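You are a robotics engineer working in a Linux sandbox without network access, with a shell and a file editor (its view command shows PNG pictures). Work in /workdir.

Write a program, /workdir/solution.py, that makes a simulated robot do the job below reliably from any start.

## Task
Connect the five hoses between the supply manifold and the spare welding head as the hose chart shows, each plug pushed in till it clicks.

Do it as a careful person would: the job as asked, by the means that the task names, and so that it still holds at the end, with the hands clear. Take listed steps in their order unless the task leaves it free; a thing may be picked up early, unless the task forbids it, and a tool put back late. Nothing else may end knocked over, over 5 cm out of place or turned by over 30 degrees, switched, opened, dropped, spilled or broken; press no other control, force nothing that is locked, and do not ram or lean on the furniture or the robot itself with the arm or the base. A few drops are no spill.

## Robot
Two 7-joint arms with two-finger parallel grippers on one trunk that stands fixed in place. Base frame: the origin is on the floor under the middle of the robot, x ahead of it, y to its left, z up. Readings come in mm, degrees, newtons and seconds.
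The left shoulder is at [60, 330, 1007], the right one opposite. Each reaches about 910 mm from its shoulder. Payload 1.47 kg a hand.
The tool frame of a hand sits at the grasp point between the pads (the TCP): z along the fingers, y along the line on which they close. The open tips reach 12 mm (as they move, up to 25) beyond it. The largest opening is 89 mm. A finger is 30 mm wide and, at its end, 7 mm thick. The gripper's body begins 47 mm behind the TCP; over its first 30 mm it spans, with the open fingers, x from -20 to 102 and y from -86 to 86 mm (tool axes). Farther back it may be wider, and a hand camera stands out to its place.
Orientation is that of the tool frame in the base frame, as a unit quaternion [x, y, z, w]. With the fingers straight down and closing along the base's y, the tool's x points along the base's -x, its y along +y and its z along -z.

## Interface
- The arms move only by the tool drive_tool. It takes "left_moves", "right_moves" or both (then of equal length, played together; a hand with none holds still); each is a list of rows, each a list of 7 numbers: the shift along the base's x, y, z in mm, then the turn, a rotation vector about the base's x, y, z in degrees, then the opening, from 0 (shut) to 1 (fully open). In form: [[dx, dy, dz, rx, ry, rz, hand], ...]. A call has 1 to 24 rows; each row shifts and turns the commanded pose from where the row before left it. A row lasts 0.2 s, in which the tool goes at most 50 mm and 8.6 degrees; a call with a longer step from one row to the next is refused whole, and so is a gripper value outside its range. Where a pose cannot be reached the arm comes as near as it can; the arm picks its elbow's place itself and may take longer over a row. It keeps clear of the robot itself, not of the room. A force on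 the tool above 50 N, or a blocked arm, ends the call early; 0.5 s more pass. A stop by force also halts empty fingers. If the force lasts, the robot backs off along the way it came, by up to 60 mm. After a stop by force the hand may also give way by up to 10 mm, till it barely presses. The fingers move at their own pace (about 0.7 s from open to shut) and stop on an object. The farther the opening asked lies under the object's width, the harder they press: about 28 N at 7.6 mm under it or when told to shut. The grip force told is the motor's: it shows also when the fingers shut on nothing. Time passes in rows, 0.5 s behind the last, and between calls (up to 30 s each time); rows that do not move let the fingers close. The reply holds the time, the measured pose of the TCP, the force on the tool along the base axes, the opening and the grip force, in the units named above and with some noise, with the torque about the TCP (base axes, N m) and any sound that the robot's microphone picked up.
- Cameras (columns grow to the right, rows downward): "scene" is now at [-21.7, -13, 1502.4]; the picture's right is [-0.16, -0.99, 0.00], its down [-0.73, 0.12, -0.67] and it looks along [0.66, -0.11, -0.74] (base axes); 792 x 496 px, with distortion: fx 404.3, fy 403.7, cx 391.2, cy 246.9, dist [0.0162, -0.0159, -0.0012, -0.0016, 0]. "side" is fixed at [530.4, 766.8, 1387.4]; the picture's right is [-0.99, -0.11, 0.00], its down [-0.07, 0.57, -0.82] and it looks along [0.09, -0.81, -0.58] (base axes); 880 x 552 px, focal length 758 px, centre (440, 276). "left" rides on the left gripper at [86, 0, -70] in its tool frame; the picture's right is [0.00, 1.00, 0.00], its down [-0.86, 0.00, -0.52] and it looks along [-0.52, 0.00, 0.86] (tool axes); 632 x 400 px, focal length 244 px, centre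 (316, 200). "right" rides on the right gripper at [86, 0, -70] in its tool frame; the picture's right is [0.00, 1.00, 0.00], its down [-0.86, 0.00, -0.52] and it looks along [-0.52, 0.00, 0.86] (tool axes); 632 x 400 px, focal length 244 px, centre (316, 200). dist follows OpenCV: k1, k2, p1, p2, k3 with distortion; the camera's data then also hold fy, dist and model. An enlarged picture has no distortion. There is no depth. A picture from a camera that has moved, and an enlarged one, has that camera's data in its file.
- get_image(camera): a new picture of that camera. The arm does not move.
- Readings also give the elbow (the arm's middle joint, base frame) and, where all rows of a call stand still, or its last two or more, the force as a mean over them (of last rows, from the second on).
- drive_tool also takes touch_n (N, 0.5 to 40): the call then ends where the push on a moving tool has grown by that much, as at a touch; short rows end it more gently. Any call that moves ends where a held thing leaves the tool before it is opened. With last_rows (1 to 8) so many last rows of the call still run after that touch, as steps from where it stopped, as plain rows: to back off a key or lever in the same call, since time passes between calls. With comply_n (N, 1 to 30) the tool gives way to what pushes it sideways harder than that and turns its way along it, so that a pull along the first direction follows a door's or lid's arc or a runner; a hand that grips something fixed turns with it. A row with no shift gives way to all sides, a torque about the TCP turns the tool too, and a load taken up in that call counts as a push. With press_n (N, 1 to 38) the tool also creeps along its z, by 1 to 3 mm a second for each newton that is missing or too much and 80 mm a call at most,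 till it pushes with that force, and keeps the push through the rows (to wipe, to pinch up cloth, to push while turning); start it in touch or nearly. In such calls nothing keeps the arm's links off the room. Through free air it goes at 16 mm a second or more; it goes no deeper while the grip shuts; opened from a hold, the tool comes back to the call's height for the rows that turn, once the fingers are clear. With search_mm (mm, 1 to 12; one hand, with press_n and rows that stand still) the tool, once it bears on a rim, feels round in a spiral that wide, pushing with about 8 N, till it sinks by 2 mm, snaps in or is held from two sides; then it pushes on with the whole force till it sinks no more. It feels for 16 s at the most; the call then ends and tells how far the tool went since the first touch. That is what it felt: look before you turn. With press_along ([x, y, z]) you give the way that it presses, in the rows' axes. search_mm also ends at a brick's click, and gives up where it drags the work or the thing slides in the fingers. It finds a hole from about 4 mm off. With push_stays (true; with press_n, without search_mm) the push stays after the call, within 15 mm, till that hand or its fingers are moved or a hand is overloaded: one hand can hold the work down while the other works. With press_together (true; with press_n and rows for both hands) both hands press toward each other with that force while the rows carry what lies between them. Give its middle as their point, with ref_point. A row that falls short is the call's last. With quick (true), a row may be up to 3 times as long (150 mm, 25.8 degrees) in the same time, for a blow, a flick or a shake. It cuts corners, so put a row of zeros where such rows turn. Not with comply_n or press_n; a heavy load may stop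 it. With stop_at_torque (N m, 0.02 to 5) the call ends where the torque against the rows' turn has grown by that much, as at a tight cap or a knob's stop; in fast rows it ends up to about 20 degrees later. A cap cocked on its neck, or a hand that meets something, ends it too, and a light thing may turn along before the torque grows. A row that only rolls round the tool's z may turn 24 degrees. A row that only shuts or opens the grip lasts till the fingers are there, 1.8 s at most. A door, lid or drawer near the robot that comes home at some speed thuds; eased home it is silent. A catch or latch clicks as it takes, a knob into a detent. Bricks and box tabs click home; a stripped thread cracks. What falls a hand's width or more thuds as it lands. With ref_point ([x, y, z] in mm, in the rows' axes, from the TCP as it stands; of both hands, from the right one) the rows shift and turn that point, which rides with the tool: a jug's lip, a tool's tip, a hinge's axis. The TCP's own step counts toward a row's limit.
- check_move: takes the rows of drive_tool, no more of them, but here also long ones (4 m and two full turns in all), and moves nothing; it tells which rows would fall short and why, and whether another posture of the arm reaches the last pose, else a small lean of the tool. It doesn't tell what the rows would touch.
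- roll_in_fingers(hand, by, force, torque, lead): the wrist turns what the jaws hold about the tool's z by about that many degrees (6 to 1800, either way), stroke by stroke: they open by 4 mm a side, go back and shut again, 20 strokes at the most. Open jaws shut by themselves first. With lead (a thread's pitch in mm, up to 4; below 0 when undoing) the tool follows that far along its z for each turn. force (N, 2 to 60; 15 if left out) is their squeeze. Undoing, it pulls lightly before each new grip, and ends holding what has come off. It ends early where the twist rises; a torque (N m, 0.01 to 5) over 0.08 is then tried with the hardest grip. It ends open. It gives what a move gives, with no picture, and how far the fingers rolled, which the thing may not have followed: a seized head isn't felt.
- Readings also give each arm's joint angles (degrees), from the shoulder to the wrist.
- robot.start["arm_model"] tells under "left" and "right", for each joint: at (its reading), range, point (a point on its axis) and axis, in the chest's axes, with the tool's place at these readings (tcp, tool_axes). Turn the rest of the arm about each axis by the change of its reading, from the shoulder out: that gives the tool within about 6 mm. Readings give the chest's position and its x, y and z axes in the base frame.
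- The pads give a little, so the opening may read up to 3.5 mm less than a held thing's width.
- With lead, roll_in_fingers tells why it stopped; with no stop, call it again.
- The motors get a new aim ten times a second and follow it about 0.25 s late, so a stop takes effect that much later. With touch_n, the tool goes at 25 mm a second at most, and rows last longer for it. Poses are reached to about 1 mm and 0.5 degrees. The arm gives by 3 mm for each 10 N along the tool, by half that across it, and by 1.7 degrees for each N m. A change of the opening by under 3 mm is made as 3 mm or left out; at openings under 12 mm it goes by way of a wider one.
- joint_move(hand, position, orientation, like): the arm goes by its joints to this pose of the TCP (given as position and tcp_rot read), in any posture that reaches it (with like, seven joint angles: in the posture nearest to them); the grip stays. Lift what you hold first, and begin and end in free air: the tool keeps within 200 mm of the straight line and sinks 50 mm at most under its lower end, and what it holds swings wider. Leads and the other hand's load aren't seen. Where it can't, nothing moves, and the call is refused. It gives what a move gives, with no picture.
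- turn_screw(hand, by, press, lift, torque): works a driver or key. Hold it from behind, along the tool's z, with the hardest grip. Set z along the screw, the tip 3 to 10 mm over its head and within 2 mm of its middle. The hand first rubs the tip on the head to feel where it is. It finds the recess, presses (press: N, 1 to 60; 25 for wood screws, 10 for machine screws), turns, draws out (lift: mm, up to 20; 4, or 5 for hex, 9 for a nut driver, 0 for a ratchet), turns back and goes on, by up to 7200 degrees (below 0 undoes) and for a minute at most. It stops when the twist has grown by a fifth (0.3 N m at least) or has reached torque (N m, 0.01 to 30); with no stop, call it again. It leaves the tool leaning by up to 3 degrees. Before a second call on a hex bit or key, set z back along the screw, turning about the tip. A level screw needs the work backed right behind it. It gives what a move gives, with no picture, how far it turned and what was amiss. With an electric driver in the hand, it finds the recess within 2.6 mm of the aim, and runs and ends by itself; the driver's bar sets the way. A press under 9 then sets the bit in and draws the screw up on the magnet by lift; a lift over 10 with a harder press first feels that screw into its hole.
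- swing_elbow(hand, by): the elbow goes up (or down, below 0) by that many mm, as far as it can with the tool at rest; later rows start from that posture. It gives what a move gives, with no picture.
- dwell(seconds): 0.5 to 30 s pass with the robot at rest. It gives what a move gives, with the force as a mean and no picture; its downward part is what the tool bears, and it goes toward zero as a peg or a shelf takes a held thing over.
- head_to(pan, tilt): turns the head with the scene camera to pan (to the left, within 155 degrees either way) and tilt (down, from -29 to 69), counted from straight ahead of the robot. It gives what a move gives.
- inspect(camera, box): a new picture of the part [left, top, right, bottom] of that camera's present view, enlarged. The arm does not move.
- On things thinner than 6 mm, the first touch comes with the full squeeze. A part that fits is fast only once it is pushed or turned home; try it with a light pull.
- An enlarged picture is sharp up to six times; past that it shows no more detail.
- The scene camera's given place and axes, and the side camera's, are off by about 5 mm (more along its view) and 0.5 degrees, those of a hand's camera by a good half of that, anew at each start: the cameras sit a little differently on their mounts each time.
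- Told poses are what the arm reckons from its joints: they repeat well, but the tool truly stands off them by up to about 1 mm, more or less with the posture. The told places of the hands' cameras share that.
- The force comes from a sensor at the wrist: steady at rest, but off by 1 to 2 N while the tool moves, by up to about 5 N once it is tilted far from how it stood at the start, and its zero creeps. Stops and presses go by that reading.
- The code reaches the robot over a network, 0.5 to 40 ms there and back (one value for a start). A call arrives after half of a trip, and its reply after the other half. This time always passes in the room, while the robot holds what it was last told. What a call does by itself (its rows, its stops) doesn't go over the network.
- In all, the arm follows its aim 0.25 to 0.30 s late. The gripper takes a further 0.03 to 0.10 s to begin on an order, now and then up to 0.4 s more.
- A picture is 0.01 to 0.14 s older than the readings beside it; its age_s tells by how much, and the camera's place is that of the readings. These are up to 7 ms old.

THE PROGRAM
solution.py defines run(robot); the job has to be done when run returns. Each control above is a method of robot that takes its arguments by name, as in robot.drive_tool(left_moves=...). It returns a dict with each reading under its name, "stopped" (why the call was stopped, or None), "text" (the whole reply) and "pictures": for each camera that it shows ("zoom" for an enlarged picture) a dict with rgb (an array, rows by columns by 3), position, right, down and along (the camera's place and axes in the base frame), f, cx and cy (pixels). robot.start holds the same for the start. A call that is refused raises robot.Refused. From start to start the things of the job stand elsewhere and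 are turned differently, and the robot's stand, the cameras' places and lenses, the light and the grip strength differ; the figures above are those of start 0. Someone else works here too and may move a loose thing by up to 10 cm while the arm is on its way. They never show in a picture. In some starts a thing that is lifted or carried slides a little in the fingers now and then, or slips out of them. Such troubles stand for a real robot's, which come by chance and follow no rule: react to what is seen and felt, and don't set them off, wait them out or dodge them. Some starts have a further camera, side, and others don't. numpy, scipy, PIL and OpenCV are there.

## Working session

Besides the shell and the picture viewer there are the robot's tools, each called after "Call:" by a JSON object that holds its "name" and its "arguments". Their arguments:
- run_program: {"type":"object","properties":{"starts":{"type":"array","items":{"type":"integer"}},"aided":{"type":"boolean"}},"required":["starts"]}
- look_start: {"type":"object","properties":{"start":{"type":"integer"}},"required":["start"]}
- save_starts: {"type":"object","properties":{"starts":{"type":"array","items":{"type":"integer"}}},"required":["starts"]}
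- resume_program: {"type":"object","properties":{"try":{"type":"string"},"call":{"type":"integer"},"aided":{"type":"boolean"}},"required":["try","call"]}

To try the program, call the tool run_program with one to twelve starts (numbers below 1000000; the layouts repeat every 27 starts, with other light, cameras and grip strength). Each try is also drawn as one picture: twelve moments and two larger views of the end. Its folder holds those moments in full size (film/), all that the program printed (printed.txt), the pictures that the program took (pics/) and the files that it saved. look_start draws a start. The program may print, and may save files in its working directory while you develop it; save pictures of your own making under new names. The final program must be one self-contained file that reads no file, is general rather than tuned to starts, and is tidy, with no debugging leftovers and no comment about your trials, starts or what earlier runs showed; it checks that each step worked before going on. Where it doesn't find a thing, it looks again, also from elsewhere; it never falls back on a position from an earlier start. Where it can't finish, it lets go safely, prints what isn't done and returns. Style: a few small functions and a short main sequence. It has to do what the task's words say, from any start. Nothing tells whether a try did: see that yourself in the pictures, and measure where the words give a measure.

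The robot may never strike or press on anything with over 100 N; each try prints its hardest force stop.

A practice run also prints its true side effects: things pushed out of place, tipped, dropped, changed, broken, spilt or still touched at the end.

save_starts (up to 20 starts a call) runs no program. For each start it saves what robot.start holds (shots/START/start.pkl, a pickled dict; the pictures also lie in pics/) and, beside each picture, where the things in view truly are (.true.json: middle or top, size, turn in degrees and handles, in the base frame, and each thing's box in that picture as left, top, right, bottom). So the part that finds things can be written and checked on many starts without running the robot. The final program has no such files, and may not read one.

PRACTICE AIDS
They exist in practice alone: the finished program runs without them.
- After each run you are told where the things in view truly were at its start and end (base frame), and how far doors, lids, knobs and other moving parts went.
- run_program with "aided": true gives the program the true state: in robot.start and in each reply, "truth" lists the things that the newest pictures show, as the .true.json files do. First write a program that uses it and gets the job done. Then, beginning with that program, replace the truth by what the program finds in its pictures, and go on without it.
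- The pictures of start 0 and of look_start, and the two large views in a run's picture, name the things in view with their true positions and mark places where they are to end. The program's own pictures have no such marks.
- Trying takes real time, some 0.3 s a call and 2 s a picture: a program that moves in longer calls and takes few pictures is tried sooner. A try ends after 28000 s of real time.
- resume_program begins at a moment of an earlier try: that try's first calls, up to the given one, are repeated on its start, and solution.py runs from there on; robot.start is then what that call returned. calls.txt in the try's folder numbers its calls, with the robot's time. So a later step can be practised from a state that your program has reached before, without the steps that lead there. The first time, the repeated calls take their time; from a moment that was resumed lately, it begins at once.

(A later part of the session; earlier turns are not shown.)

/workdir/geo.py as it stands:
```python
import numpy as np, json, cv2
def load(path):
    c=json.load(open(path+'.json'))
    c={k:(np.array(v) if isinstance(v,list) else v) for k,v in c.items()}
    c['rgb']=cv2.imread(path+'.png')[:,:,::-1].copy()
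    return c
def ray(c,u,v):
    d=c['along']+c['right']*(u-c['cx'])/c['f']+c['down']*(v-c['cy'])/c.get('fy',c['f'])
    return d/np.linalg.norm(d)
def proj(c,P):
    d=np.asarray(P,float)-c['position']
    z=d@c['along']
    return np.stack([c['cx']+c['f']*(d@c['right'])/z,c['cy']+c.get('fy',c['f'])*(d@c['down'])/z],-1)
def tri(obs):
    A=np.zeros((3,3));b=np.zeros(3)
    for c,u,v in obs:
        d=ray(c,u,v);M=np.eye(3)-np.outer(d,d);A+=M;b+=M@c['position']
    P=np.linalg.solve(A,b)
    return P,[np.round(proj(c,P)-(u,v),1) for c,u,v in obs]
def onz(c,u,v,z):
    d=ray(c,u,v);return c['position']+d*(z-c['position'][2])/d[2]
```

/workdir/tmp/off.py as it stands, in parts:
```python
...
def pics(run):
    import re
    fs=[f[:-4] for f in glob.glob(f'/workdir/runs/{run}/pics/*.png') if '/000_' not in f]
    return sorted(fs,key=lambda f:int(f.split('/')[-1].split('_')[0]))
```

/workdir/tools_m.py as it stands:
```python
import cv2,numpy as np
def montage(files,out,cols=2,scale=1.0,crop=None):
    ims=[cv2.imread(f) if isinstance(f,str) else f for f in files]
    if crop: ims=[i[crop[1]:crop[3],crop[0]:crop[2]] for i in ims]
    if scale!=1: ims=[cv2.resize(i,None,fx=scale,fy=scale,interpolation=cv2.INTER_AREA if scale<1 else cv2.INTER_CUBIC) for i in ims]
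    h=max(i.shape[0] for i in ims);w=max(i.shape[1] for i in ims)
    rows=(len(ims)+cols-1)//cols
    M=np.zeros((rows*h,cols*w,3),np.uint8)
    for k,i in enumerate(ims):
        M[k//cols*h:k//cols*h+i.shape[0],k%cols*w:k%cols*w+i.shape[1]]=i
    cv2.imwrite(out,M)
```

View /workdir/start0/pics/000_scene.png

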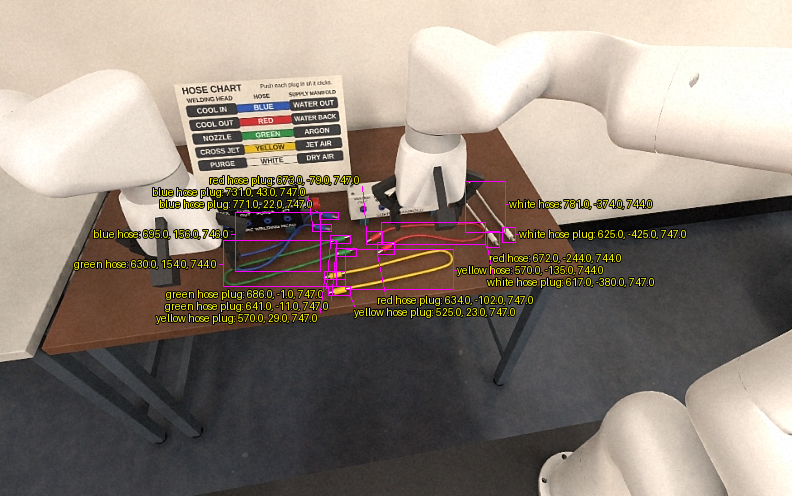

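```bash
cd /workdir && grep -n "inspect" runs/014_start0/printed.txt | cut -c1-260 | head -90
```

```text
7:      .7 inspect {'camera': 'scene', 'box': [123, 176, 418, 308]} p1 
8:      .8 inspect {'camera': 'scene', 'box': [362, 176, 657, 308]} p2 
15:      .12 inspect {'camera': 'left', 'box': [77, 4, 410, 90]} p4 
18:      .14 inspect {'camera': 'left', 'box': [217, 1, 550, 89]} p5 
29:      .20 inspect {'camera': 'right', 'box': [78, 0, 416, 87]} p7 
32:      .22 inspect {'camera': 'right', 'box': [217, 0, 553, 88]} p8 
38:      .25 inspect {'camera': 'scene', 'box': [123, 176, 418, 308]} p9 
39:      .26 inspect {'camera': 'scene', 'box': [362, 176, 657, 308]} p10 
54:      .38 inspect {'camera': 'left', 'box': [320, 85, 498, 274]} p12 [('y', [664.0, 4.0, 917.0], 90)]
57:      .40 inspect {'camera': 'left', 'box': [229, 88, 405, 276]} p13 [('y', [664.0, 4.0, 917.0], 90)]
69:      .49 inspect {'camera': 'left', 'box': [262, 160, 366, 298]} p14 [('y', [681.0, 125.0, 795.0], 87)]
114:      .91 inspect {'camera': 'scene', 'box': [123, 176, 418, 308]} p15 
115:      .92 inspect {'camera': 'scene', 'box': [362, 176, 657, 308]} p16 
130:      .104 inspect {'camera': 'right', 'box': [132, 85, 310, 274]} p18 [('y', [663.0, -2.0, 916.0], 88)]
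133:      .106 inspect {'camera': 'right', 'box': [226, 87, 403, 276]} p19 [('y', [663.0, -2.0, 916.0], 88)]
145:      .115 inspect {'camera': 'right', 'box': [261, 155, 368, 296]} p20 [('y', [681.0, -209.0, 800.0], 91)]
190:      .157 inspect {'camera': 'scene', 'box': [123, 176, 418, 308]} p21 
191:      .158 inspect {'camera': 'scene', 'box': [362, 176, 657, 308]} p22 
206:      .170 inspect {'camera': 'left', 'box': [322, 86, 501, 275]} p24 [('y', [667.0, -13.0, 912.0], 89)]
209:      .172 inspect {'camera': 'left', 'box': [227, 88, 402, 276]} p25 [('y', [667.0, -13.0, 912.0], 89)]
221:      .181 inspect {'camera': 'left', 'box': [263, 160, 366, 297]} p26 [('y', [682.0, 125.0, 799.0], 90)]
245:      .202 inspect {'camera': 'scene', 'box': [123, 176, 418, 308]} p27 
246:      .203 inspect {'camera': 'scene', 'box': [362, 176, 657, 308]} p28 
261:      .215 inspect {'camera': 'left', 'box': [322, 87, 500, 276]} p30 [('r', [647.0, 57.0, 845.0], 52)]
269:      .222 inspect {'camera': 'scene', 'box': [123, 176, 418, 308]} p31 
270:      .223 inspect {'camera': 'scene', 'box': [362, 176, 657, 308]} p32 
284:      .234 inspect {'camera': 'left', 'box': [323, 85, 500, 274]} p34 [('r', [645.0, -6.0, 876.0], 44)]
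292:      .241 inspect {'camera': 'scene', 'box': [123, 176, 418, 308]} p35 
293:      .242 inspect {'camera': 'scene', 'box': [362, 176, 657, 308]} p36 
307:      .253 inspect {'camera': 'right', 'box': [130, 87, 308, 277]} p38 [('r', [662.0, 26.0, 922.0], 85)]
310:      .255 inspect {'camera': 'right', 'box': [227, 87, 404, 275]} p39 [('r', [662.0, 26.0, 923.0], 85)]
322:      .264 inspect {'camera': 'right', 'box': [262, 157, 367, 297]} p40 [('r', [681.0, -111.0, 798.0], 91)]
367:      .306 inspect {'camera': 'scene', 'box': [123, 176, 418, 308]} p41 
368:      .307 inspect {'camera': 'scene', 'box': [362, 176, 657, 308]} p42 
382:      .318 inspect {'camera': 'left', 'box': [322, 86, 500, 276]} p44 [('r', [655.0, 10.0, 894.0], 59)]
385:      .320 inspect {'camera': 'left', 'box': [226, 87, 402, 276]} p45 [('r', [655.0, 10.0, 894.0], 59)]
393:      .327 inspect {'camera': 'scene', 'box': [123, 176, 418, 308]} p46 
394:      .328 inspect {'camera': 'scene', 'box': [362, 176, 657, 308]} p47 
408:      .339 inspect {'camera': 'right', 'box': [130, 85, 308, 274]} p49 [('r', [665.0, 1.0, 922.0], 92)]
411:      .341 inspect {'camera': 'right', 'box': [227, 87, 404, 276]} p50 [('r', [665.0, 1.0, 922.0], 92)]
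423:      .350 inspect {'camera': 'right', 'box': [262, 158, 368, 298]} p51 [('r', [681.0, -112.0, 800.0], 87)]
443:      .367 inspect {'camera': 'scene', 'box': [123, 176, 418, 308]} p52 [('r', [713.0, -112.0, 798.0], 91)]
444:      .368 inspect {'camera': 'scene', 'box': [362, 176, 657, 308]} p53 [('r', [713.0, -112.0, 798.0], 91)]
459:      .380 inspect {'camera': 'right', 'box': [130, 86, 308, 275]} p55 [('r', [713.0, -112.0, 798.0], 91), ('g', [661.0, 0.0, 915.0], 85)]
462:      .382 inspect {'camera': 'right', 'box': [225, 83, 404, 274]} p56 [('r', [713.0, -112.0, 798.0], 91), ('g', [661.0, 0.0, 915.0], 85)]
474:      .391 inspect {'camera': 'right', 'box': [262, 158, 367, 296]} p57 [('r', [713.0, -112.0, 798.0], 91), ('g', [680.0, -161.0, 802.0], 93)]
495:      .409 inspect {'camera': 'scene', 'box': [123, 176, 418, 308]} p58 [('r', [713.0, -112.0, 798.0], 91), ('g', [718.0, -160.0, 798.0], 91)]
496:      .410 inspect {'camera': 'scene', 'box': [362, 176, 657, 308]} p59 [('r', [713.0, -112.0, 798.0], 91), ('g', [718.0, -160.0, 798.0], 91)]
510:      .421 inspect {'camera': 'left', 'box': [322, 87, 501, 276]} p61 [('r', [712.0, -112.0, 798.0], 91), ('g', [665.0, 3.0, 909.0], 78), ('g', [718.0, -160.0, 798.0], 91)]
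513:      .423 inspect {'camera': 'left', 'box': [226, 86, 403, 274]} p62 [('r', [712.0, -112.0, 798.0], 91), ('g', [665.0, 2.0, 909.0], 78), ('g', [718.0, -160.0, 798.0], 91)]
526:      .433 inspect {'camera': 'left', 'box': [262, 156, 366, 294]} p63 [('r', [712.0, -112.0, 797.0], 92), ('g', [681.0, 317.0, 802.0], 92), ('g', [718.0, -159.0, 798.0], 91)]
540:      .444 inspect {'camera': 'scene', 'box': [123, 176, 418, 308]} p64 [('r', [712.0, -112.0, 797.0], 92), ('g', [718.0, 316.0, 798.0], 91), ('g', [718.0, -159.0, 798.0], 91)]
541:      .445 inspect {'camera': 'scene', 'box': [362, 176, 657, 308]} p65 [('r', [712.0, -112.0, 797.0], 92), ('g', [718.0, 316.0, 798.0], 91), ('g', [718.0, -159.0, 798.0], 91)]
552:      .454 inspect {'camera': 'scene', 'box': [123, 176, 418, 308]} p67 [('r', [712.0, -112.0, 797.0], 92), ('g', [718.0, 315.0, 798.0], 91), ('g', [718.0, -159.0, 798.0], 91)]
553:      .455 inspect {'camera': 'scene', 'box': [362, 176, 657, 308]} p68 [('r', [712.0, -112.0, 797.0], 92), ('g', [718.0, 315.0, 798.0], 91), ('g', [718.0, -159.0, 798.0], 91)]
566:      .466 inspect {'camera': 'scene', 'box': [123, 176, 418, 308]} p70 [('r', [712.0, -112.0, 797.0], 92), ('g', [718.0, 315.0, 798.0], 91), ('g', [718.0, -159.0, 798.0], 91)]
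567:      .467 inspect {'camera': 'scene', 'box': [362, 176, 657, 308]} p71 [('r', [712.0, -112.0, 797.0], 92), ('g', [718.0, 315.0, 798.0], 91), ('g', [718.0, -159.0, 798.0], 91)]
581:      .478 inspect {'camera': 'right', 'box': [129, 85, 307, 275]} p73 [('r', [664.0, 5.0, 886.0], 59), ('r', [712.0, -111.0, 798.0], 91), ('g', [718.0, 315.0, 798.0], 91), ('g', [718.0, -159.0, 798.0], 90)]
584:      .480 inspect {'camera': 'right', 'box': [226, 87, 404, 276]} p74 [('r', [664.0, 5.0, 885.0], 58), ('r', [712.0, -111.0, 798.0], 91), ('g', [718.0, 315.0, 798.0], 91), ('g', [718.0, -159.0, 798.0], 90)]
602:      .494 inspect {'camera': 'scene', 'box': [123, 176, 418, 308]} p75 [('r', [662.0, -127.0, 794.0], 90), ('r', [711.0, -111.0, 797.0], 94), ('g', [718.0, 315.0, 798.0], 90), ('g', [716.0, -159.0, 798.0], 91)]
603:      .495 inspect {'camera': 'scene', 'box': [362, 176, 657, 308]} p76 [('r', [662.0, -127.0, 794.0], 90), ('r', [711.0, -111.0, 797.0], 94), ('g', [718.0, 315.0, 798.0], 90), ('g', [716.0, -159.0, 798.0], 91)]
614:      .504 inspect {'camera': 'scene', 'box': [123, 176, 418, 308]} p78 [('r', [662.0, -127.0, 795.0], 91), ('r', [711.0, -111.0, 797.0], 94), ('g', [718.0, 315.0, 798.0], 91), ('g', [716.0, -159.0, 798.0], 91)]
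615:      .505 inspect {'camera': 'scene', 'box': [362, 176, 657, 308]} p79 [('r', [662.0, -127.0, 795.0], 91), ('r', [711.0, -111.0, 797.0], 94), ('g', [718.0, 315.0, 798.0], 91), ('g', [716.0, -159.0, 798.0], 91)]
629:      .516 inspect {'camera': 'left', 'box': [324, 89, 501, 276]} p81 [('r', [659.0, -33.0, 874.0], 77), ('r', [711.0, -111.0, 797.0], 94), ('g', [718.0, 315.0, 798.0], 91), ('g', [716.0, -159.0, 798.0], 91)]
632:      .518 inspect {'camera': 'left', 'box': [224, 87, 401, 276]} p82 [('r', [659.0, -34.0, 874.0], 77), ('r', [711.0, -111.0, 797.0], 94), ('g', [718.0, 315.0, 798.0], 91), ('g', [716.0, -159.0, 798.0], 91)]
646:      .529 inspect {'camera': 'left', 'box': [262, 158, 366, 296]} p83 [('r', [681.0, 221.0, 798.0], 90), ('r', [711.0, -111.0, 797.0], 94), ('g', [718.0, 315.0, 798.0], 91), ('g', [716.0, -159.0, 798.0], 91)]
658:      .538 inspect {'camera': 'scene', 'box': [123, 176, 418, 308]} p84 [('r', [718.0, 220.0, 798.0], 90), ('r', [711.0, -111.0, 797.0], 94), ('g', [718.0, 315.0, 798.0], 91), ('g', [716.0, -159.0, 798.0], 91)]
659:      .539 inspect {'camera': 'scene', 'box': [362, 176, 657, 308]} p85 [('r', [718.0, 220.0, 798.0], 90), ('r', [711.0, -111.0, 797.0], 94), ('g', [718.0, 315.0, 798.0], 91), ('g', [716.0, -159.0, 798.0], 91)]
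666:      .544 inspect {'camera': 'scene', 'box': [123, 176, 418, 308]} p87 [('r', [718.0, 220.0, 798.0], 90), ('r', [711.0, -111.0, 797.0], 94), ('g', [718.0, 315.0, 798.0], 91), ('g', [716.0, -159.0, 798.0], 91)]
667:      .545 inspect {'camera': 'scene', 'box': [362, 176, 657, 308]} p88 [('r', [718.0, 220.0, 798.0], 90), ('r', [711.0, -111.0, 797.0], 94), ('g', [718.0, 315.0, 798.0], 91), ('g', [716.0, -159.0, 798.0], 91)]
683:      .558 inspect {'camera': 'scene', 'box': [123, 176, 418, 308]} p90 [('r', [718.0, 220.0, 798.0], 90), ('r', [711.0, -110.0, 797.0], 92), ('g', [718.0, 315.0, 798.0], 91), ('g', [716.0, -159.0, 798.0], 91)]
684:      .559 inspect {'camera': 'scene', 'box': [362, 176, 657, 308]} p91 [('r', [718.0, 220.0, 798.0], 90), ('r', [711.0, -110.0, 797.0], 92), ('g', [718.0, 315.0, 798.0], 91), ('g', [716.0, -159.0, 798.0], 91)]
```

```bash
cd /workdir && cat > tmp/f.py <<'E'
from off import *
P=pics('014_start0')
ims=[cv2.resize(cv2.imread(P[k]+'.png'),(474,300)) for k in (12,13,14,26,30,34,44,45,49,50,51,56,57,61,62,63)]
print(cv2.imread(P[12]+'.png').shape)
montage(ims,'tmp/a.png',4,1)
E
rm -f tmp/a.png; cd /workdir && PYTHONPATH=tmp python3 tmp/f.py
```

```text
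Traceback (most recent call last):
  File "/workdir/tmp/f.py", line 1, in <module>
    from off import *
  File "/workdir/tmp/off.py", line 3, in <module>
    from geo import load
  File "/workdir/geo.py", line 1, in <module>
    import numpy as np, json, cv2
ModuleNotFoundError: No module named 'cv2'
```

View /workdir/tmp/a.png

```text
The path /workdir/tmp/a.png does not exist. Please provide a valid path.
```

```bash
cd /workdir && python3 tmp/f.py
```

```text
(400, 632, 3)
```

View /workdir/tmp/a.png

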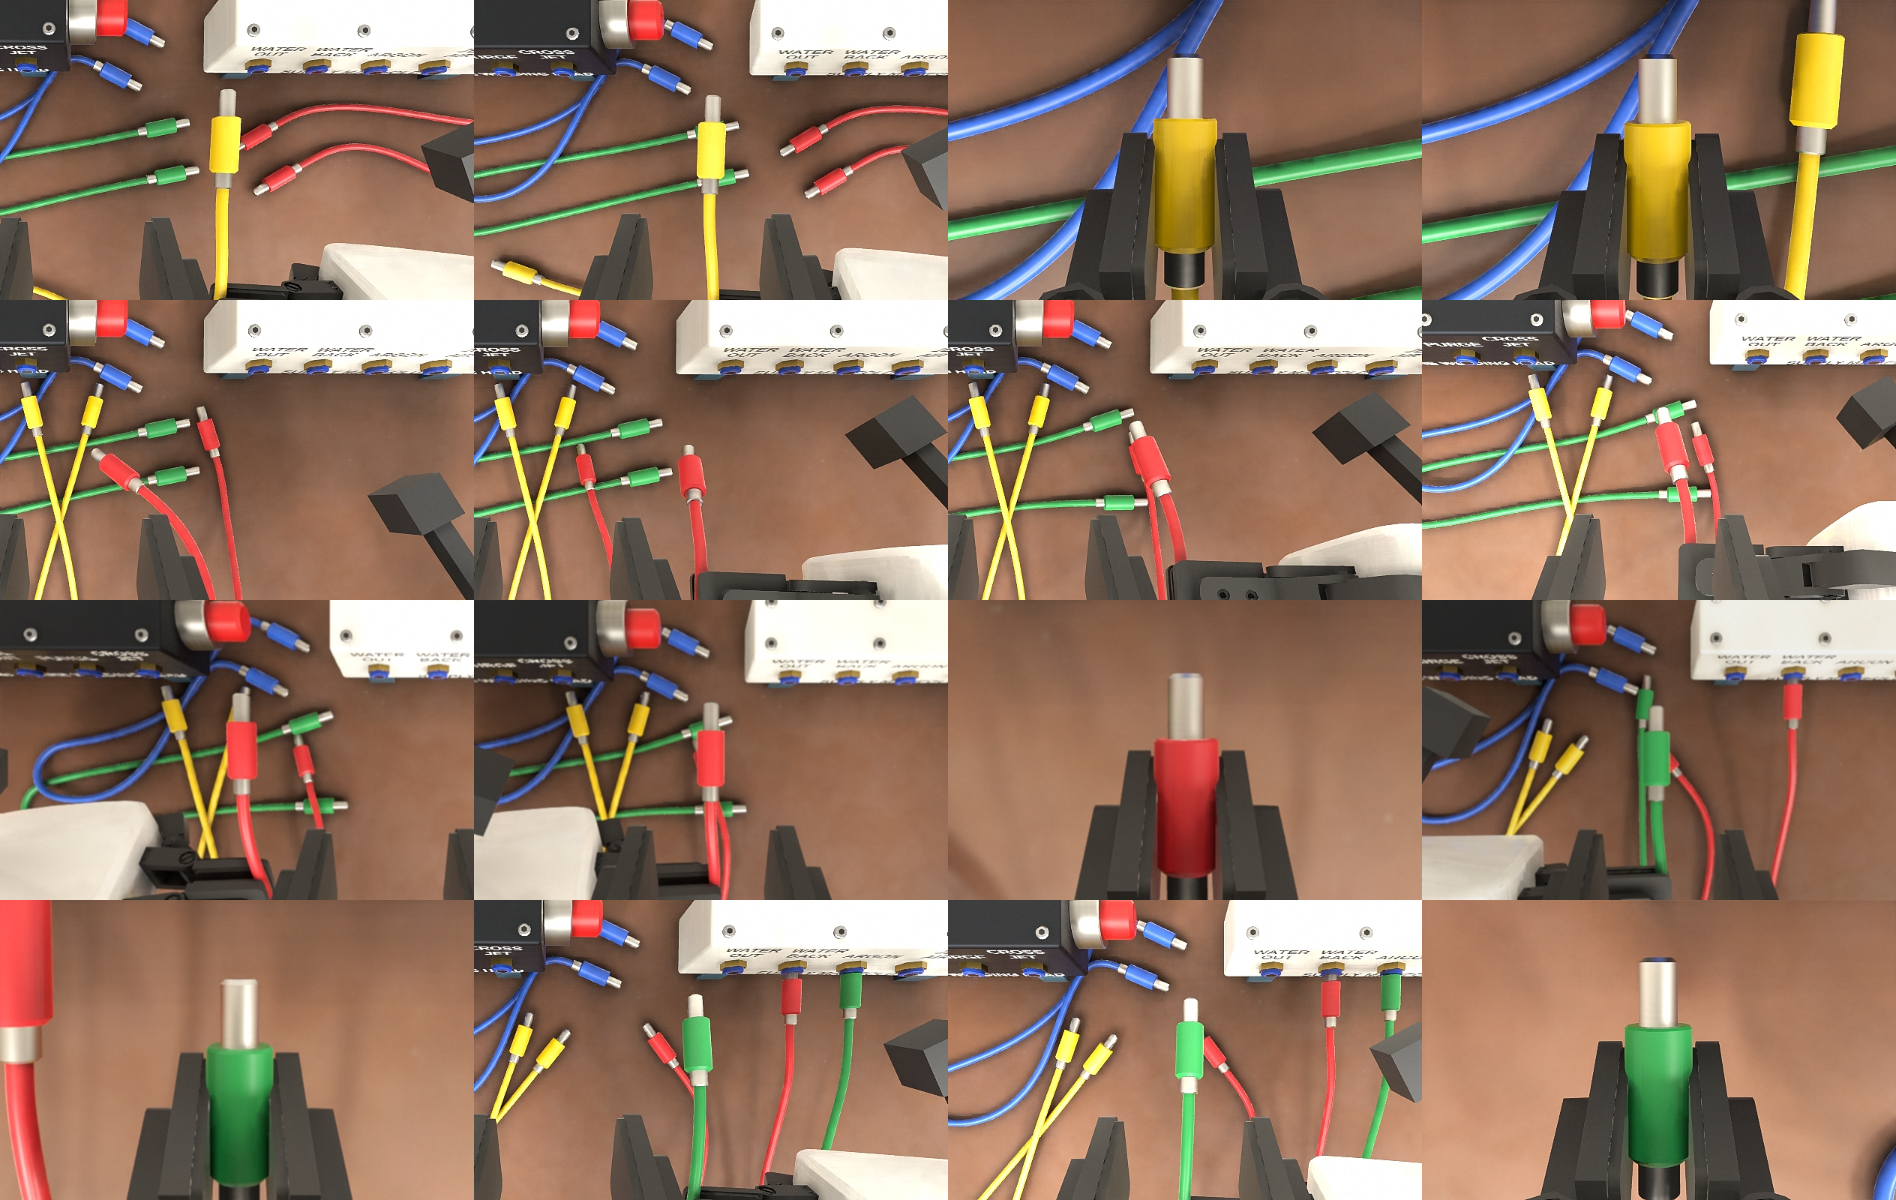

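```bash
cd /workdir && ls runs; for r in runs/0{01,02,03,04,05,06,07,08,09,10,11,13}*; do echo "== $r $(wc -l < $r/calls.txt)"; sed -n '/^def run/,$p' $r/solution.py | head -28 | cut -c1-170; done | head -230
```

```text
003_start0
004_start0
005_start0
006_start0
007_start0
008_start0
009_start0
010_start0
011_start0
012_start14
012_start17
012_start19
012_start2
012_start3
012_start4
012_start7
012_start8
013_start0
014_start0
== runs/001* 
== runs/002* 
== runs/003_start0 16
def run(robot):
    st=dict(robot.start)
    log=[]
    def pic(c):
        r=robot.get_image(camera=c); log.append(r); return r
    def zoom(c,b):
        r=robot.inspect(camera=c,box=b); log.append(r); print(r['text']);print({k:(v if k!='rgb' else v.shape) for k,v in r['pictures']['zoom'].items()}); return r
    move(robot,st,'left',[400,420,1000],DOWN)
    move(robot,st,'right',[400,-420,1000],DOWN)
    pic('scene')
    zoom('scene',[160,150,360,275])
    zoom('scene',[330,150,530,275])
    move(robot,st,'left',[640,180,850],DOWN)
    pic('left')
    zoom('left',[216,200,416,325])
    move(robot,st,'left',[660,180,810],Rot.from_euler('y',-30,degrees=True)*DOWN)
    pic('left')
    zoom('left',[216,130,416,255])
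    move(robot,st,'right',[560,-100,830],DOWN)
    pic('right')
    move(robot,st,'right',[560,-150,850],Rot.from_euler('z',90,degrees=True)*DOWN)
    pic('right')
    pic('side')
    pickle.dump(log,open('log.pkl','wb'))
== runs/004_start0 36
def run(robot):
    b=B(robot)
    b.move('right',[400,-400,1000],DOWN)
    b.move('left',[520,330,900],rv=[0,0,100])
    for g in (30,14):
        b.grip('left',g/89)
        b.move('left',[520,380,785])
        b.move('left',[520,380,740],touch_n=3,step=3,tag='touch')
        b.move('left',[520,380,800])
    az=-77.5
    a=np.array([np.cos(np.radians(az)),np.sin(np.radians(az)),0])
    c=np.array([641,-11,747.])-7*a
    R=tool(az,15)
    b.move('left',[560,200,900],R,g=32/89)
    b.move('left',c+[0,0,70]-R.apply([0,0,19]),R)
    b.zoomat('left',c,110)
    b.move('left',c+[0,0,25]-R.apply([0,0,19]),R)
    b.zoomat('left',c,110)
    b.move('left',c-R.apply([0,0,15]),R,touch_n=3,step=3,tag='touch')
    b.zoomat('left',c,160)
    b.move('left',b.pose('left')[0]+[0,0,2])
    b.grip('left',0)
    b.zoomat('left',c,160)
    b.move('left',b.pose('left')[0]+[0,0,100])
    b.zoom('left',[236,150,396,250])
    b.pic('side')
    b.move('left',[600,200,860],tool(0,15))
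    b.zoom('left',[236,150,396,250])
== runs/005_start0 8
def run(robot):
    b=B(robot)
    b.move('right',[400,-400,1000],DOWN)
    b.move('left',[520,330,900],rv=[0,0,100])
    az=-77.5
    a=np.array([np.cos(np.radians(az)),np.sin(np.radians(az)),0])
    c=np.array([641,-11,747.])
    R=tool(az,15)
    b.move('left',[560,200,900],R,g=32/89)
    p=c-11*a+[0,0,21.5]
    b.move('left',p+[0,0,30],R)
    b.move('left',p,R,step=10)
    b.grip('left',0)
    for h in (100,100,100,100):
        b.move('left',b.pose('left')[0]+[-25,40,h],step=20)
        tr(b,'green')
    robot.dwell(seconds=5);tr(b,'green')
    port=np.array([721.7,217.6,796.2])
    q=port-[32,0,-21.5]
    b.move('left',q+[-40,0,200],tool(0,15),step=20)
    tr(b,'green')
    b.move('left',q+[-40,0,0],tool(0,15),step=20)
    b.zoom('left',[236,80,396,250]);tr(b,'green')
    b.move('left',q+[-15,0,0],tool(0,15),step=20)
    b.zoom('left',[236,150,396,250])
    b.move('left',q+[-3,0,0],tool(0,15),step=20)
    b.zoom('left',[236,150,396,250])
    for i in range(8):
== runs/006_start0 45
def run(robot):
    b=B(robot)
    b.move('right',[400,-400,1000],DOWN)
    b.move('left',[520,330,900],rv=[0,0,100])
    az=-77.5
    a=np.array([np.cos(np.radians(az)),np.sin(np.radians(az)),0])
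    c=np.array([641,-11,747.])
    R=tool(az,15)
    b.move('left',[560,200,900],R,g=32/89)
    p=c-11*a+[0,0,21.5]
    b.move('left',p+[0,0,30],R)
    b.move('left',p,R,step=10)
    b.grip('left',0)
    for h in (100,100,100,100):
        b.move('left',b.pose('left')[0]+[-25,40,h],step=20)
        tr(b,'green')
    robot.dwell(seconds=5);tr(b,'green')
    port=np.array([721.7,217.6,796.2])
    q=port-[32,0,-21.5]
    b.move('left',q+[-40,0,200],tool(0,15),step=20)
    tr(b,'green')
    b.move('left',q+[-40,0,0],tool(0,15),step=20)
    b.zoom('left',[236,80,396,250]);tr(b,'green')
    b.move('left',q+[-15,0,0],tool(0,15),step=20)
    b.zoom('left',[236,150,396,250])
    b.move('left',q+[-3,0,0],tool(0,15),step=20)
    b.zoom('left',[236,150,396,250])
    for i in range(8):
== runs/007_start0 40
def run(robot):
    b=B(robot);b.g['left']=0
    b.move('left',[688,220.4,817.7],tool(0,15),step=10)
    b.zoom('left',[236,150,396,250])
    r=b.rows('left',[[0]*7]*2,'search',press_n=20,search_mm=4,press_along=[1,0,0])
    print(r['text'])
    tr(b,'green')
    for i in range(6):
        r=b.rows('left',[[-1.5,0,0,0,0,0,0]]*1+[[0]*7]*3,'pull')
        if r['left_contact_force'][0]>6: break
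    b.grip('left',30/89)
    b.move('left',b.pose('left')[0]+[-20,0,80],step=20)
    b.pic('left')
    b.move('left',[500,420,950])
    tr(b,'green')
    b.zoom('scene',[160,150,410,330])
== runs/008_start0 54
def run(robot):
    b=B(robot);b.g['left']=0
    b.move('left',[688,220.4,819.2],tool(0,15),step=10)
    for i in range(16):
        r=b.rows('left',[[2,0,0,0,0,0,0]]*1+[[0]*7]*2,'ins')
        if abs(r['left_contact_force'][0])>32: break
    tr(b,'green')
    for i in range(7):
        r=b.rows('left',[[-2.5,0,0,0,0,0,0]]*1+[[0]*7]*2,'pull')
        if r['left_contact_force'][0]>6: break
    tr(b,'green')
    b.grip('left',30/89)
    b.move('left',b.pose('left')[0]+[-20,0,80],step=20)
    b.pic('left')
    b.move('left',[500,420,950])
    tr(b,'green')
    b.zoom('scene',[160,150,410,330])
== runs/009_start0 53
def run(robot):
    b=B(robot);b.g['left']=0
    b.move('left',[688,220.4,819.2],tool(0,15),step=10)
    r=b.rows('left',[[2,0,0,0,0,0,0]]*10,'ins',touch_n=12)
    b.grip('left',22/89)
    b.move('left',[697,220.2,814],tool(0,15),step=10)
    b.grip('left',0)
    for i in range(12):
        r=b.rows('left',[[2,0,0,0,0,0,0]]*1+[[0]*7]*2,'ins')
        if abs(r['left_contact_force'][0])>30 or 'click' in r['text']: break
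    print(r.keys(),r['text'][-300:])
    tr(b,'green')
    for i in range(7):
        r=b.rows('left',[[-2.5,0,0,0,0,0,0]]*1+[[0]*7]*2,'pull')
        if r['left_contact_force'][0]>8: break
    tr(b,'green')
    b.grip('left',30/89)
    b.move('left',b.pose('left')[0]+[-20,0,80],step=20)
    b.pic('left')
    b.move('left',[500,420,950])
    tr(b,'green')
    b.zoom('scene',[160,150,410,330])
== runs/010_start0 51
def run(robot):
    b=B(robot)
    b.move('left',[400,450,1000],DOWN)
    az=96.5
    a=np.array([np.cos(np.radians(az)),np.sin(np.radians(az)),0])
    R=tool(az,0)
    c=np.array([525,23,747.])
    p=c-a*(29+70)+[0,0,19]
    b.move('right',p+[0,0,60],R,g=22/89)
    b.move('right',p,R,step=10)
    b.zoom('right',[236,150,396,280])
    b.grip('right',0)
    b.move('right',p+[0,0,200],step=20)
    tr(b,'yellow','side');b.pic('right')
    b.move('right',[520,-60,1000],tool(45,0),step=20)
    for i in range(3):
        tr(b,'yellow','side');robot.dwell(seconds=0.5)
    b.pic('right')
    b.move('right',p+[20,0,4],R,step=20)
    b.grip('right',30/89)
    b.move('right',p+[20,0,100],R,step=20)
    tr(b,'yellow','side')
    az=60.5
    a=np.array([np.cos(np.radians(az)),np.sin(np.radians(az)),0])
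    c=np.array([634,-102,747.]);R=tool(az+58,15)
    az=118.5;a=np.array([np.cos(np.radians(az)),np.sin(np.radians(az)),0])
    p=c-a*16+[0,0,21.5]
    b.move('right',p+[0,0,60],R,g=30/89)
== runs/011_start0 30
def run(robot):
    b=B(robot)
    b.move('left',[360,400,1000],rv=[0,0,90]);b.move('left',[340,480,1000],tool(0,0))
    b.move('right',[360,-400,1000],rv=[0,0,-90]);b.move('right',[340,-480,1000],tool(0,0))
    q(b,'left');q(b,'right')
    robot.head_to(pan=0,tilt=50)
    b.pic('scene')
    az=96.5
    a=np.array([np.cos(np.radians(az)),np.sin(np.radians(az)),0])
    R=tool(az,0)
    c=np.array([525,23,747.])
    p=c-a*(29+70)+[0,0,19]
    b.move('right',p+[0,0,90],R,g=22/89)
    b.move('right',p,R,step=15)
    b.grip('right',0)
    b.move('right',p+[0,0,120],step=20)
    b.move('right',[520,-20,920],tool(0,0),step=20);q(b,'right')
    b.move('right',[520,-20,920],RY(-10)*tool(0,0,70),step=20);q(b,'right')
    T=tr(b,'yellow hose plug','side');b.pic('right')
    c=np.array(max(T,key=lambda t:t[0][2])[0])
    R=tool(0,30,-25)
    p=c-R.apply([5,0,10])
    b.move('left',p-R.apply([0,0,90])+[0,80,0],R,g=40/89);q(b,'left')
    b.pic('left')
    b.move('left',p-R.apply([0,0,50]),R,step=20);q(b,'left')
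    b.pic('left');b.pic('side')
    b.move('left',p,R,step=10);q(b,'left')
    b.pic('left');b.pic('side');b.pic('scene');b.pic('right')bash: runs/001*/calls.txt: No such file or directory
sed: can't read runs/001*/solution.py: No such file or directory
bash: runs/002*/calls.txt: No such file or directory
sed: can't read runs/002*/solution.py: No such file or directory
```

```bash
cd /workdir && sed -n '420,442p;472,494p;524,539p;644,657p' runs/014_start0/printed.txt | cut -c1-200
```

```text
  #347 t720 take_plug -> Plug([ 9.18 -0.72 14.93] [0.866, 0.003, 0.5] 0.08)
      .348 t726 r n13 d[  17.4 -111.7  -49.9] T12 -> [659.8, -113.2, 877.2] F[0.6, -0.2, 1.1] gap13.6 q[-20, 32, 46, 108, -66, 34, 68] 
      .349 t729 r n8 d[  0.8   0.2 -70.5] T12 -> [660.1, -113.0, 806.7] F[0.5, 0.0, 0.7] gap13.6 q[-14, 40, 39, 107, -78, 30, 78] 
      .350 inspect {'camera': 'right', 'box': [262, 158, 368, 298]} p51 [('r', [681.0, -112.0, 800.0], 87)]
  #350 t729 fit_sleeve -> Plug([ 673.89 -112.66  795.  ] [1.0, -0.004, 0.005] 0.52)
  #350 t729 recheck_plug -> Plug([ 8.58 -0.34 14.36] [0.866, 0.009, 0.5] 0.52)
      .351 t731 r n4 d[17.3  0.3 -0.2] -> [677.4, -112.6, 806.8] F[0.5, -0.3, 0.6] gap13.6 q[-14, 42, 39, 103, -77, 31, 75] 
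      .352 t735 r n19 d[13.5 -0.2 -0.3] T9 -> [687.7, -112.7, 806.3] F[-7.5, -2.3, 2.4] gap13.6 q[-14, 44, 39, 100, -76, 32, 73] 
      .353 t739 r n24 d[21.6 -0.   0. ] T26 -> [692.9, -112.3, 805.7] F[1.7, 0.4, 0.7] gap13.6 q[-13, 45, 39, 99, -75, 32, 72] ['stopped in row 15 (right hand): the force on the tool changed by as muc
      .354 t740 r n3 d[0. 0. 0.] -> [692.7, -112.4, 805.7] F[3.1, 0.8, 0.7] gap13.6 q[-13, 45, 39, 99, -75, 32, 72] 
      .355 t741 r n1 d[0. 0. 0.] -> [692.7, -112.6, 806.7] F[0.5, -0.2, 0.6] gap22.0 q[-13, 45, 39, 99, -74, 32, 72] 
      .356 t742 r n3 d[-12.   0.   0.] -> [680.3, -112.9, 806.6] F[0.6, -0.2, 0.8] gap22.0 q[-13, 43, 38, 102, -75, 31, 74] 
      .357 t743 r n1 d[0. 0. 0.] -> [680.3, -112.9, 806.5] F[0.8, -0.1, 0.8] gap13.9 q[-13, 43, 39, 102, -75, 31, 74] 
      .358 t746 r n24 d[21.6 -0.   0. ] T26 -> [681.8, -112.2, 805.1] F[0.8, 0.0, 0.6] gap13.9 q[-13, 43, 38, 102, -75, 31, 73] ['stopped in row 15 (right hand): the force on the tool changed by as mu
      .359 t747 r n3 d[-0.  0.  0.] -> [681.7, -112.3, 805.2] F[0.8, -0.2, 0.7] gap13.9 q[-13, 43, 38, 102, -75, 31, 74] 
      .360 t748 r n1 d[0. 0. 0.] -> [682.2, -113.0, 806.5] F[0.4, -0.1, 0.7] gap22.3 q[-13, 43, 38, 102, -76, 30, 75] 
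      .361 t750 r n3 d[-12.   0.   0.] -> [670.4, -113.1, 806.2] F[0.5, -0.3, 0.8] gap22.3 q[-13, 41, 38, 105, -76, 30, 76] 
      .362 t751 r n1 d[0. 0. 0.] -> [670.5, -112.9, 806.3] F[0.7, 0.2, 0.8] gap13.6 q[-13, 41, 38, 105, -76, 30, 76] 
setback: the plug did not click
      .363 t751 l n1 d[-0.1  0.3  0. ] -> [340.2, 479.5, 1000.2] F[0.0, 0.3, 0.2] gap30.4 q[-153, 45, 138, 138, -29, 80, 0] 
      .364 t752 r n1 d[0. 0. 0.] -> [670.4, -112.9, 806.2] F[0.5, -0.3, 0.8] gap23.9 q[-13, 41, 38, 105, -76, 29, 76] 
      .365 t754 r n4 d[ 0.   0.  93.8] -> [669.8, -112.4, 900.6] F[0.7, -0.3, 0.3] gap23.9 q[-19, 32, 46, 106, -60, 35, 63] 
      .366 t757 r n13 d[-329.8 -367.6   99.4] -> [339.7, -479.8, 999.1] F[0.6, 0.2, 1.0] gap23.9 q[-138, 57, 131, 137, -39, 88, 11] 
      .389 t808 r n17 d[  19.  -159.2  -45. ] T12 -> [659.5, -160.6, 879.1] F[0.6, 0.3, 0.8] gap13.6 q[-125, -26, 142, 117, 19, 14, 6] 
      .390 t811 r n8 d[  0.7   0.3 -71.3] T12 -> [660.1, -161.1, 807.6] F[0.7, -0.2, 0.8] gap13.6 q[-135, -34, 153, 117, 23, 5, 3] 
      .391 inspect {'camera': 'right', 'box': [262, 158, 367, 296]} p57 [('r', [713.0, -112.0, 798.0], 91), ('g', [680.0, -161.0, 802.0], 93)]
  #391 t811 fit_sleeve -> Plug([ 675.03 -161.14  804.16] [1.0, -0.007, -0.001] 0.48)
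  #391 t811 recheck_plug -> Plug([11.23  0.03 10.43] [0.866, 0.005, 0.5] 0.48)
      .392 t812 r n4 d[16.9  0.8 -5.8] -> [676.7, -159.7, 801.7] F[0.6, -0.1, 0.7] gap13.6 q[-137, -36, 155, 113, 24, 6, 2] 
      .393 t816 r n19 d[13.8 -0.6  0.1] T9 -> [684.7, -160.7, 801.5] F[0.0, -0.1, 0.9] gap13.6 q[-138, -38, 155, 111, 24, 7, 2] ['stopped in row 17 (right hand): the force on the tool changed by as mu
      .394 t817 r n2 d[-4.7  0.   0. ] -> [680.2, -160.7, 801.2] F[0.7, 0.0, 0.6] gap13.6 q[-138, -37, 155, 112, 24, 6, 2] 
      .395 t821 r n19 d[10.3 -0.4 -0.7] T9 -> [684.6, -161.1, 801.0] F[0.8, -0.1, 0.4] gap13.6 q[-138, -38, 155, 111, 24, 7, 2] ['stopped in row 17 (right hand): the force on the tool changed by as mu
      .396 t822 r n2 d[-4.6  0.   0. ] -> [680.1, -161.1, 800.8] F[0.7, 0.1, 0.5] gap13.6 q[-138, -37, 155, 112, 24, 6, 2] 
      .397 t826 r n19 d[10.4  0.   2.3] T9 -> [688.0, -160.8, 802.2] F[-6.0, -1.1, 0.7] gap13.6 q[-138, -38, 155, 110, 24, 8, 2] 
      .398 t830 r n24 d[21.6 -0.   0. ] T26 -> [696.2, -160.9, 802.6] F[0.7, -0.1, 0.6] gap13.6 q[-139, -39, 155, 108, 24, 10, 2] ['stopped in row 17 (right hand): the force on the tool changed by as 
      .399 t832 r n3 d[0. 0. 0.] -> [696.2, -160.9, 802.5] F[1.5, 0.1, 0.7] gap13.6 q[-139, -39, 155, 108, 24, 9, 2] 
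      .400 t832 r n1 d[0. 0. 0.] -> [696.0, -160.6, 803.6] F[0.8, -0.1, 0.7] gap22.3 q[-139, -39, 155, 109, 25, 8, 2] 
      .401 t834 r n3 d[-12.   0.   0.] -> [683.6, -161.0, 803.0] F[0.7, -0.2, 0.8] gap22.3 q[-137, -37, 155, 112, 25, 6, 1] 
      .402 t834 r n1 d[0. 0. 0.] -> [683.7, -161.0, 803.2] F[1.0, 0.0, 0.8] gap13.6 q[-137, -37, 155, 112, 25, 6, 1] 
      .403 t839 r n24 d[21.6 -0.   0. ] T26 -> [690.0, -160.5, 801.2] F[0.4, -0.1, 0.7] gap13.6 q[-138, -39, 154, 109, 25, 8, 1] ['heard: snap', 'stopped in row 20 (right hand): the force on the tool 
      .404 t841 r n3 d[-0.1  0.   0. ] -> [689.9, -160.5, 801.8] F[1.2, 0.4, -1.0] gap13.6 q[-138, -38, 154, 110, 25, 8, 1] 
green hose clicked into ARGON
      .405 t843 r n1 d[0. 0. 0.] -> [689.8, -160.6, 802.3] F[1.0, -0.1, 0.6] gap24.5 q[-138, -38, 154, 110, 25, 8, 1] 
      .406 t844 r n4 d[-34.9  -0.1  60.7] -> [654.9, -160.9, 863.3] F[0.6, 0.0, 0.9] gap24.5 q[-126, -28, 143, 118, 21, 12, 5] 
      .407 t845 r n2 d[ 0.   0.  36.7] -> [654.7, -160.6, 899.7] F[0.7, -0.1, 0.8] gap24.5 q[-121, -24, 137, 117, 18, 17, 7] 
      .408 t849 r n12 d[-314.7 -319.4  100.3] -> [341.1, -480.1, 1001.5] F[1.0, -0.1, 0.7] gap24.5 q[-145, 51, 134, 137, -34, 84, 6] 
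      .431 t904 l n8 d[  3.5  78.1 -10.8] T12 -> [658.0, 317.1, 878.4] F[0.2, -0.9, 0.6] gap13.6 q[-146, -20, 150, 123, 33, 12, -24] 
      .432 t907 l n8 d[  0.9  -1.1 -71.5] T12 -> [658.9, 316.7, 807.7] F[0.2, -0.5, 0.6] gap13.6 q[-148, -31, 154, 119, 62, 7, -48] 
      .433 inspect {'camera': 'left', 'box': [262, 156, 366, 294]} p63 [('r', [712.0, -112.0, 797.0], 92), ('g', [681.0, 317.0, 802.0], 92), ('g', [718.0, -159.0, 798.0], 91)]
  #433 t907 fit_sleeve -> Plug([674.91 316.78 801.61] [1.0, -0.015, -0.003] 0.48)
  #433 t907 recheck_plug -> Plug([ 8.92 -0.16 15.43] [0.865, 0.011, 0.501] 0.48)
      .434 t908 l n4 d[17.5 -0.8 -1.1] -> [676.0, 315.5, 806.4] F[0.1, -0.5, 0.2] gap13.6 q[-143, -36, 148, 114, 68, 12, -50] 
      .435 t912 l n19 d[13.9  0.3  0.2] T9 -> [682.0, 316.1, 806.1] F[0.0, -0.4, 0.6] gap13.6 q[-143, -36, 147, 113, 68, 12, -49] ['stopped in row 14 (left hand): the force on the tool changed by as m
      .436 t912 l n1 d[-2.6  0.   0. ] -> [679.9, 316.0, 807.1] F[0.2, -0.7, 0.8] gap13.6 q[-143, -36, 147, 113, 68, 12, -49] 
      .437 t917 l n19 d[10.  -0.9 -1.8] T9 -> [686.7, 315.5, 803.6] F[-7.4, -1.0, 0.5] gap13.6 q[-143, -38, 146, 112, 67, 13, -48] 
      .438 t922 l n24 d[21.6 -0.1  0. ] T26 -> [695.7, 315.6, 803.5] F[-4.6, -0.4, 1.2] gap13.6 q[-143, -39, 146, 110, 66, 15, -46] ['heard: snap', 'stopped in row 21 (left hand): the force on the too
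      .439 t923 l n3 d[0. 0. 0.] -> [695.7, 315.5, 803.5] F[-2.4, -0.3, 0.7] gap13.6 q[-143, -39, 145, 110, 66, 15, -46] 
green hose clicked into NOZZLE
      .440 t924 l n1 d[0. 0. 0.] -> [696.9, 315.9, 805.5] F[0.2, 0.0, 0.7] gap24.5 q[-143, -39, 146, 110, 67, 14, -47] 
      .441 t925 l n4 d[-35.3  -0.   60.5] -> [661.2, 315.1, 865.5] F[0.2, -0.3, 0.5] gap24.5 q[-131, -28, 134, 120, 57, 16, -40] 
      .442 t926 l n2 d[ 0.   0.  34.5] -> [660.7, 315.6, 899.2] F[0.8, -0.5, 0.5] gap24.5 q[-125, -25, 126, 120, 50, 20, -34] 
      .443 t928 l n10 d[-320.7  164.4  100.8] -> [339.8, 479.3, 1001.1] F[0.0, -0.2, 0.7] gap24.5 q[-70, -39, 33, 140, 21, 75, -48] 
      .527 t1088 l n1 d[ 0.7  9.8 -0.4] T12 -> [659.2, 220.6, 877.0] F[0.3, 0.0, 0.2] gap13.9 q[-126, -26, 138, 120, 33, 13, -12] 
      .528 t1092 l n8 d[  0.3  -0.  -70.5] T12 -> [659.7, 220.9, 806.6] F[0.2, 0.1, 0.4] gap13.9 q[-138, -32, 154, 119, 44, 4, -21] 
      .529 inspect {'camera': 'left', 'box': [262, 158, 366, 296]} p83 [('r', [681.0, 221.0, 798.0], 90), ('r', [711.0, -111.0, 797.0], 94), ('g', [718.0, 315.0, 798.0], 91), ('g', [716.0, -159.0, 798
  #529 t1092 fit_sleeve -> Plug([675.31 221.03 798.43] [1.0, -0.012, 0.001] 0.52)
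  #529 t1092 recheck_plug -> Plug([ 9.11 -0.18 15.23] [0.865, 0.01, 0.501] 0.52)
      .530 t1093 l n4 d[16.4 -1.  -0.2] -> [675.9, 219.3, 806.1] F[0.2, -0.1, 0.2] gap13.9 q[-138, -36, 151, 115, 43, 7, -19] 
      .531 t1098 l n19 d[13.7  0.5  0.3] T9 -> [687.1, 219.4, 806.0] F[-7.3, 0.3, 2.7] gap13.9 q[-139, -37, 152, 112, 40, 8, -16] 
      .532 t1102 l n24 d[21.6 -0.1  0. ] T26 -> [696.5, 219.5, 806.3] F[-4.7, 0.5, 2.3] gap13.9 q[-140, -38, 152, 110, 40, 10, -16] ['heard: snap', 'stopped in row 21 (left hand): the force on the too
      .533 t1104 l n3 d[0. 0. 0.] -> [696.4, 219.5, 806.0] F[-3.6, 0.4, 1.0] gap13.9 q[-140, -38, 152, 110, 40, 9, -17] 
red hose clicked into COOL OUT
      .534 t1104 l n1 d[0. 0. 0.] -> [697.6, 219.7, 806.1] F[0.1, 0.1, 0.6] gap24.5 q[-140, -38, 152, 110, 40, 9, -17] 
      .535 t1106 l n4 d[-34.9  -0.7  60.7] -> [662.0, 219.4, 867.2] F[-0.2, 0.0, 0.4] gap24.5 q[-127, -27, 139, 119, 34, 13, -12] 
      .536 t1107 l n2 d[ 0.   0.  32.8] -> [661.8, 219.6, 900.0] F[0.4, 0.3, 0.3] gap24.5 q[-121, -25, 132, 119, 30, 17, -8] 
      .537 t1110 l n11 d[-321.8  260.4  100. ] -> [340.4, 479.2, 999.4] F[0.0, 0.3, -0.3] gap24.5 q[-144, 53, 133, 138, -36, 84, 7] 
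```

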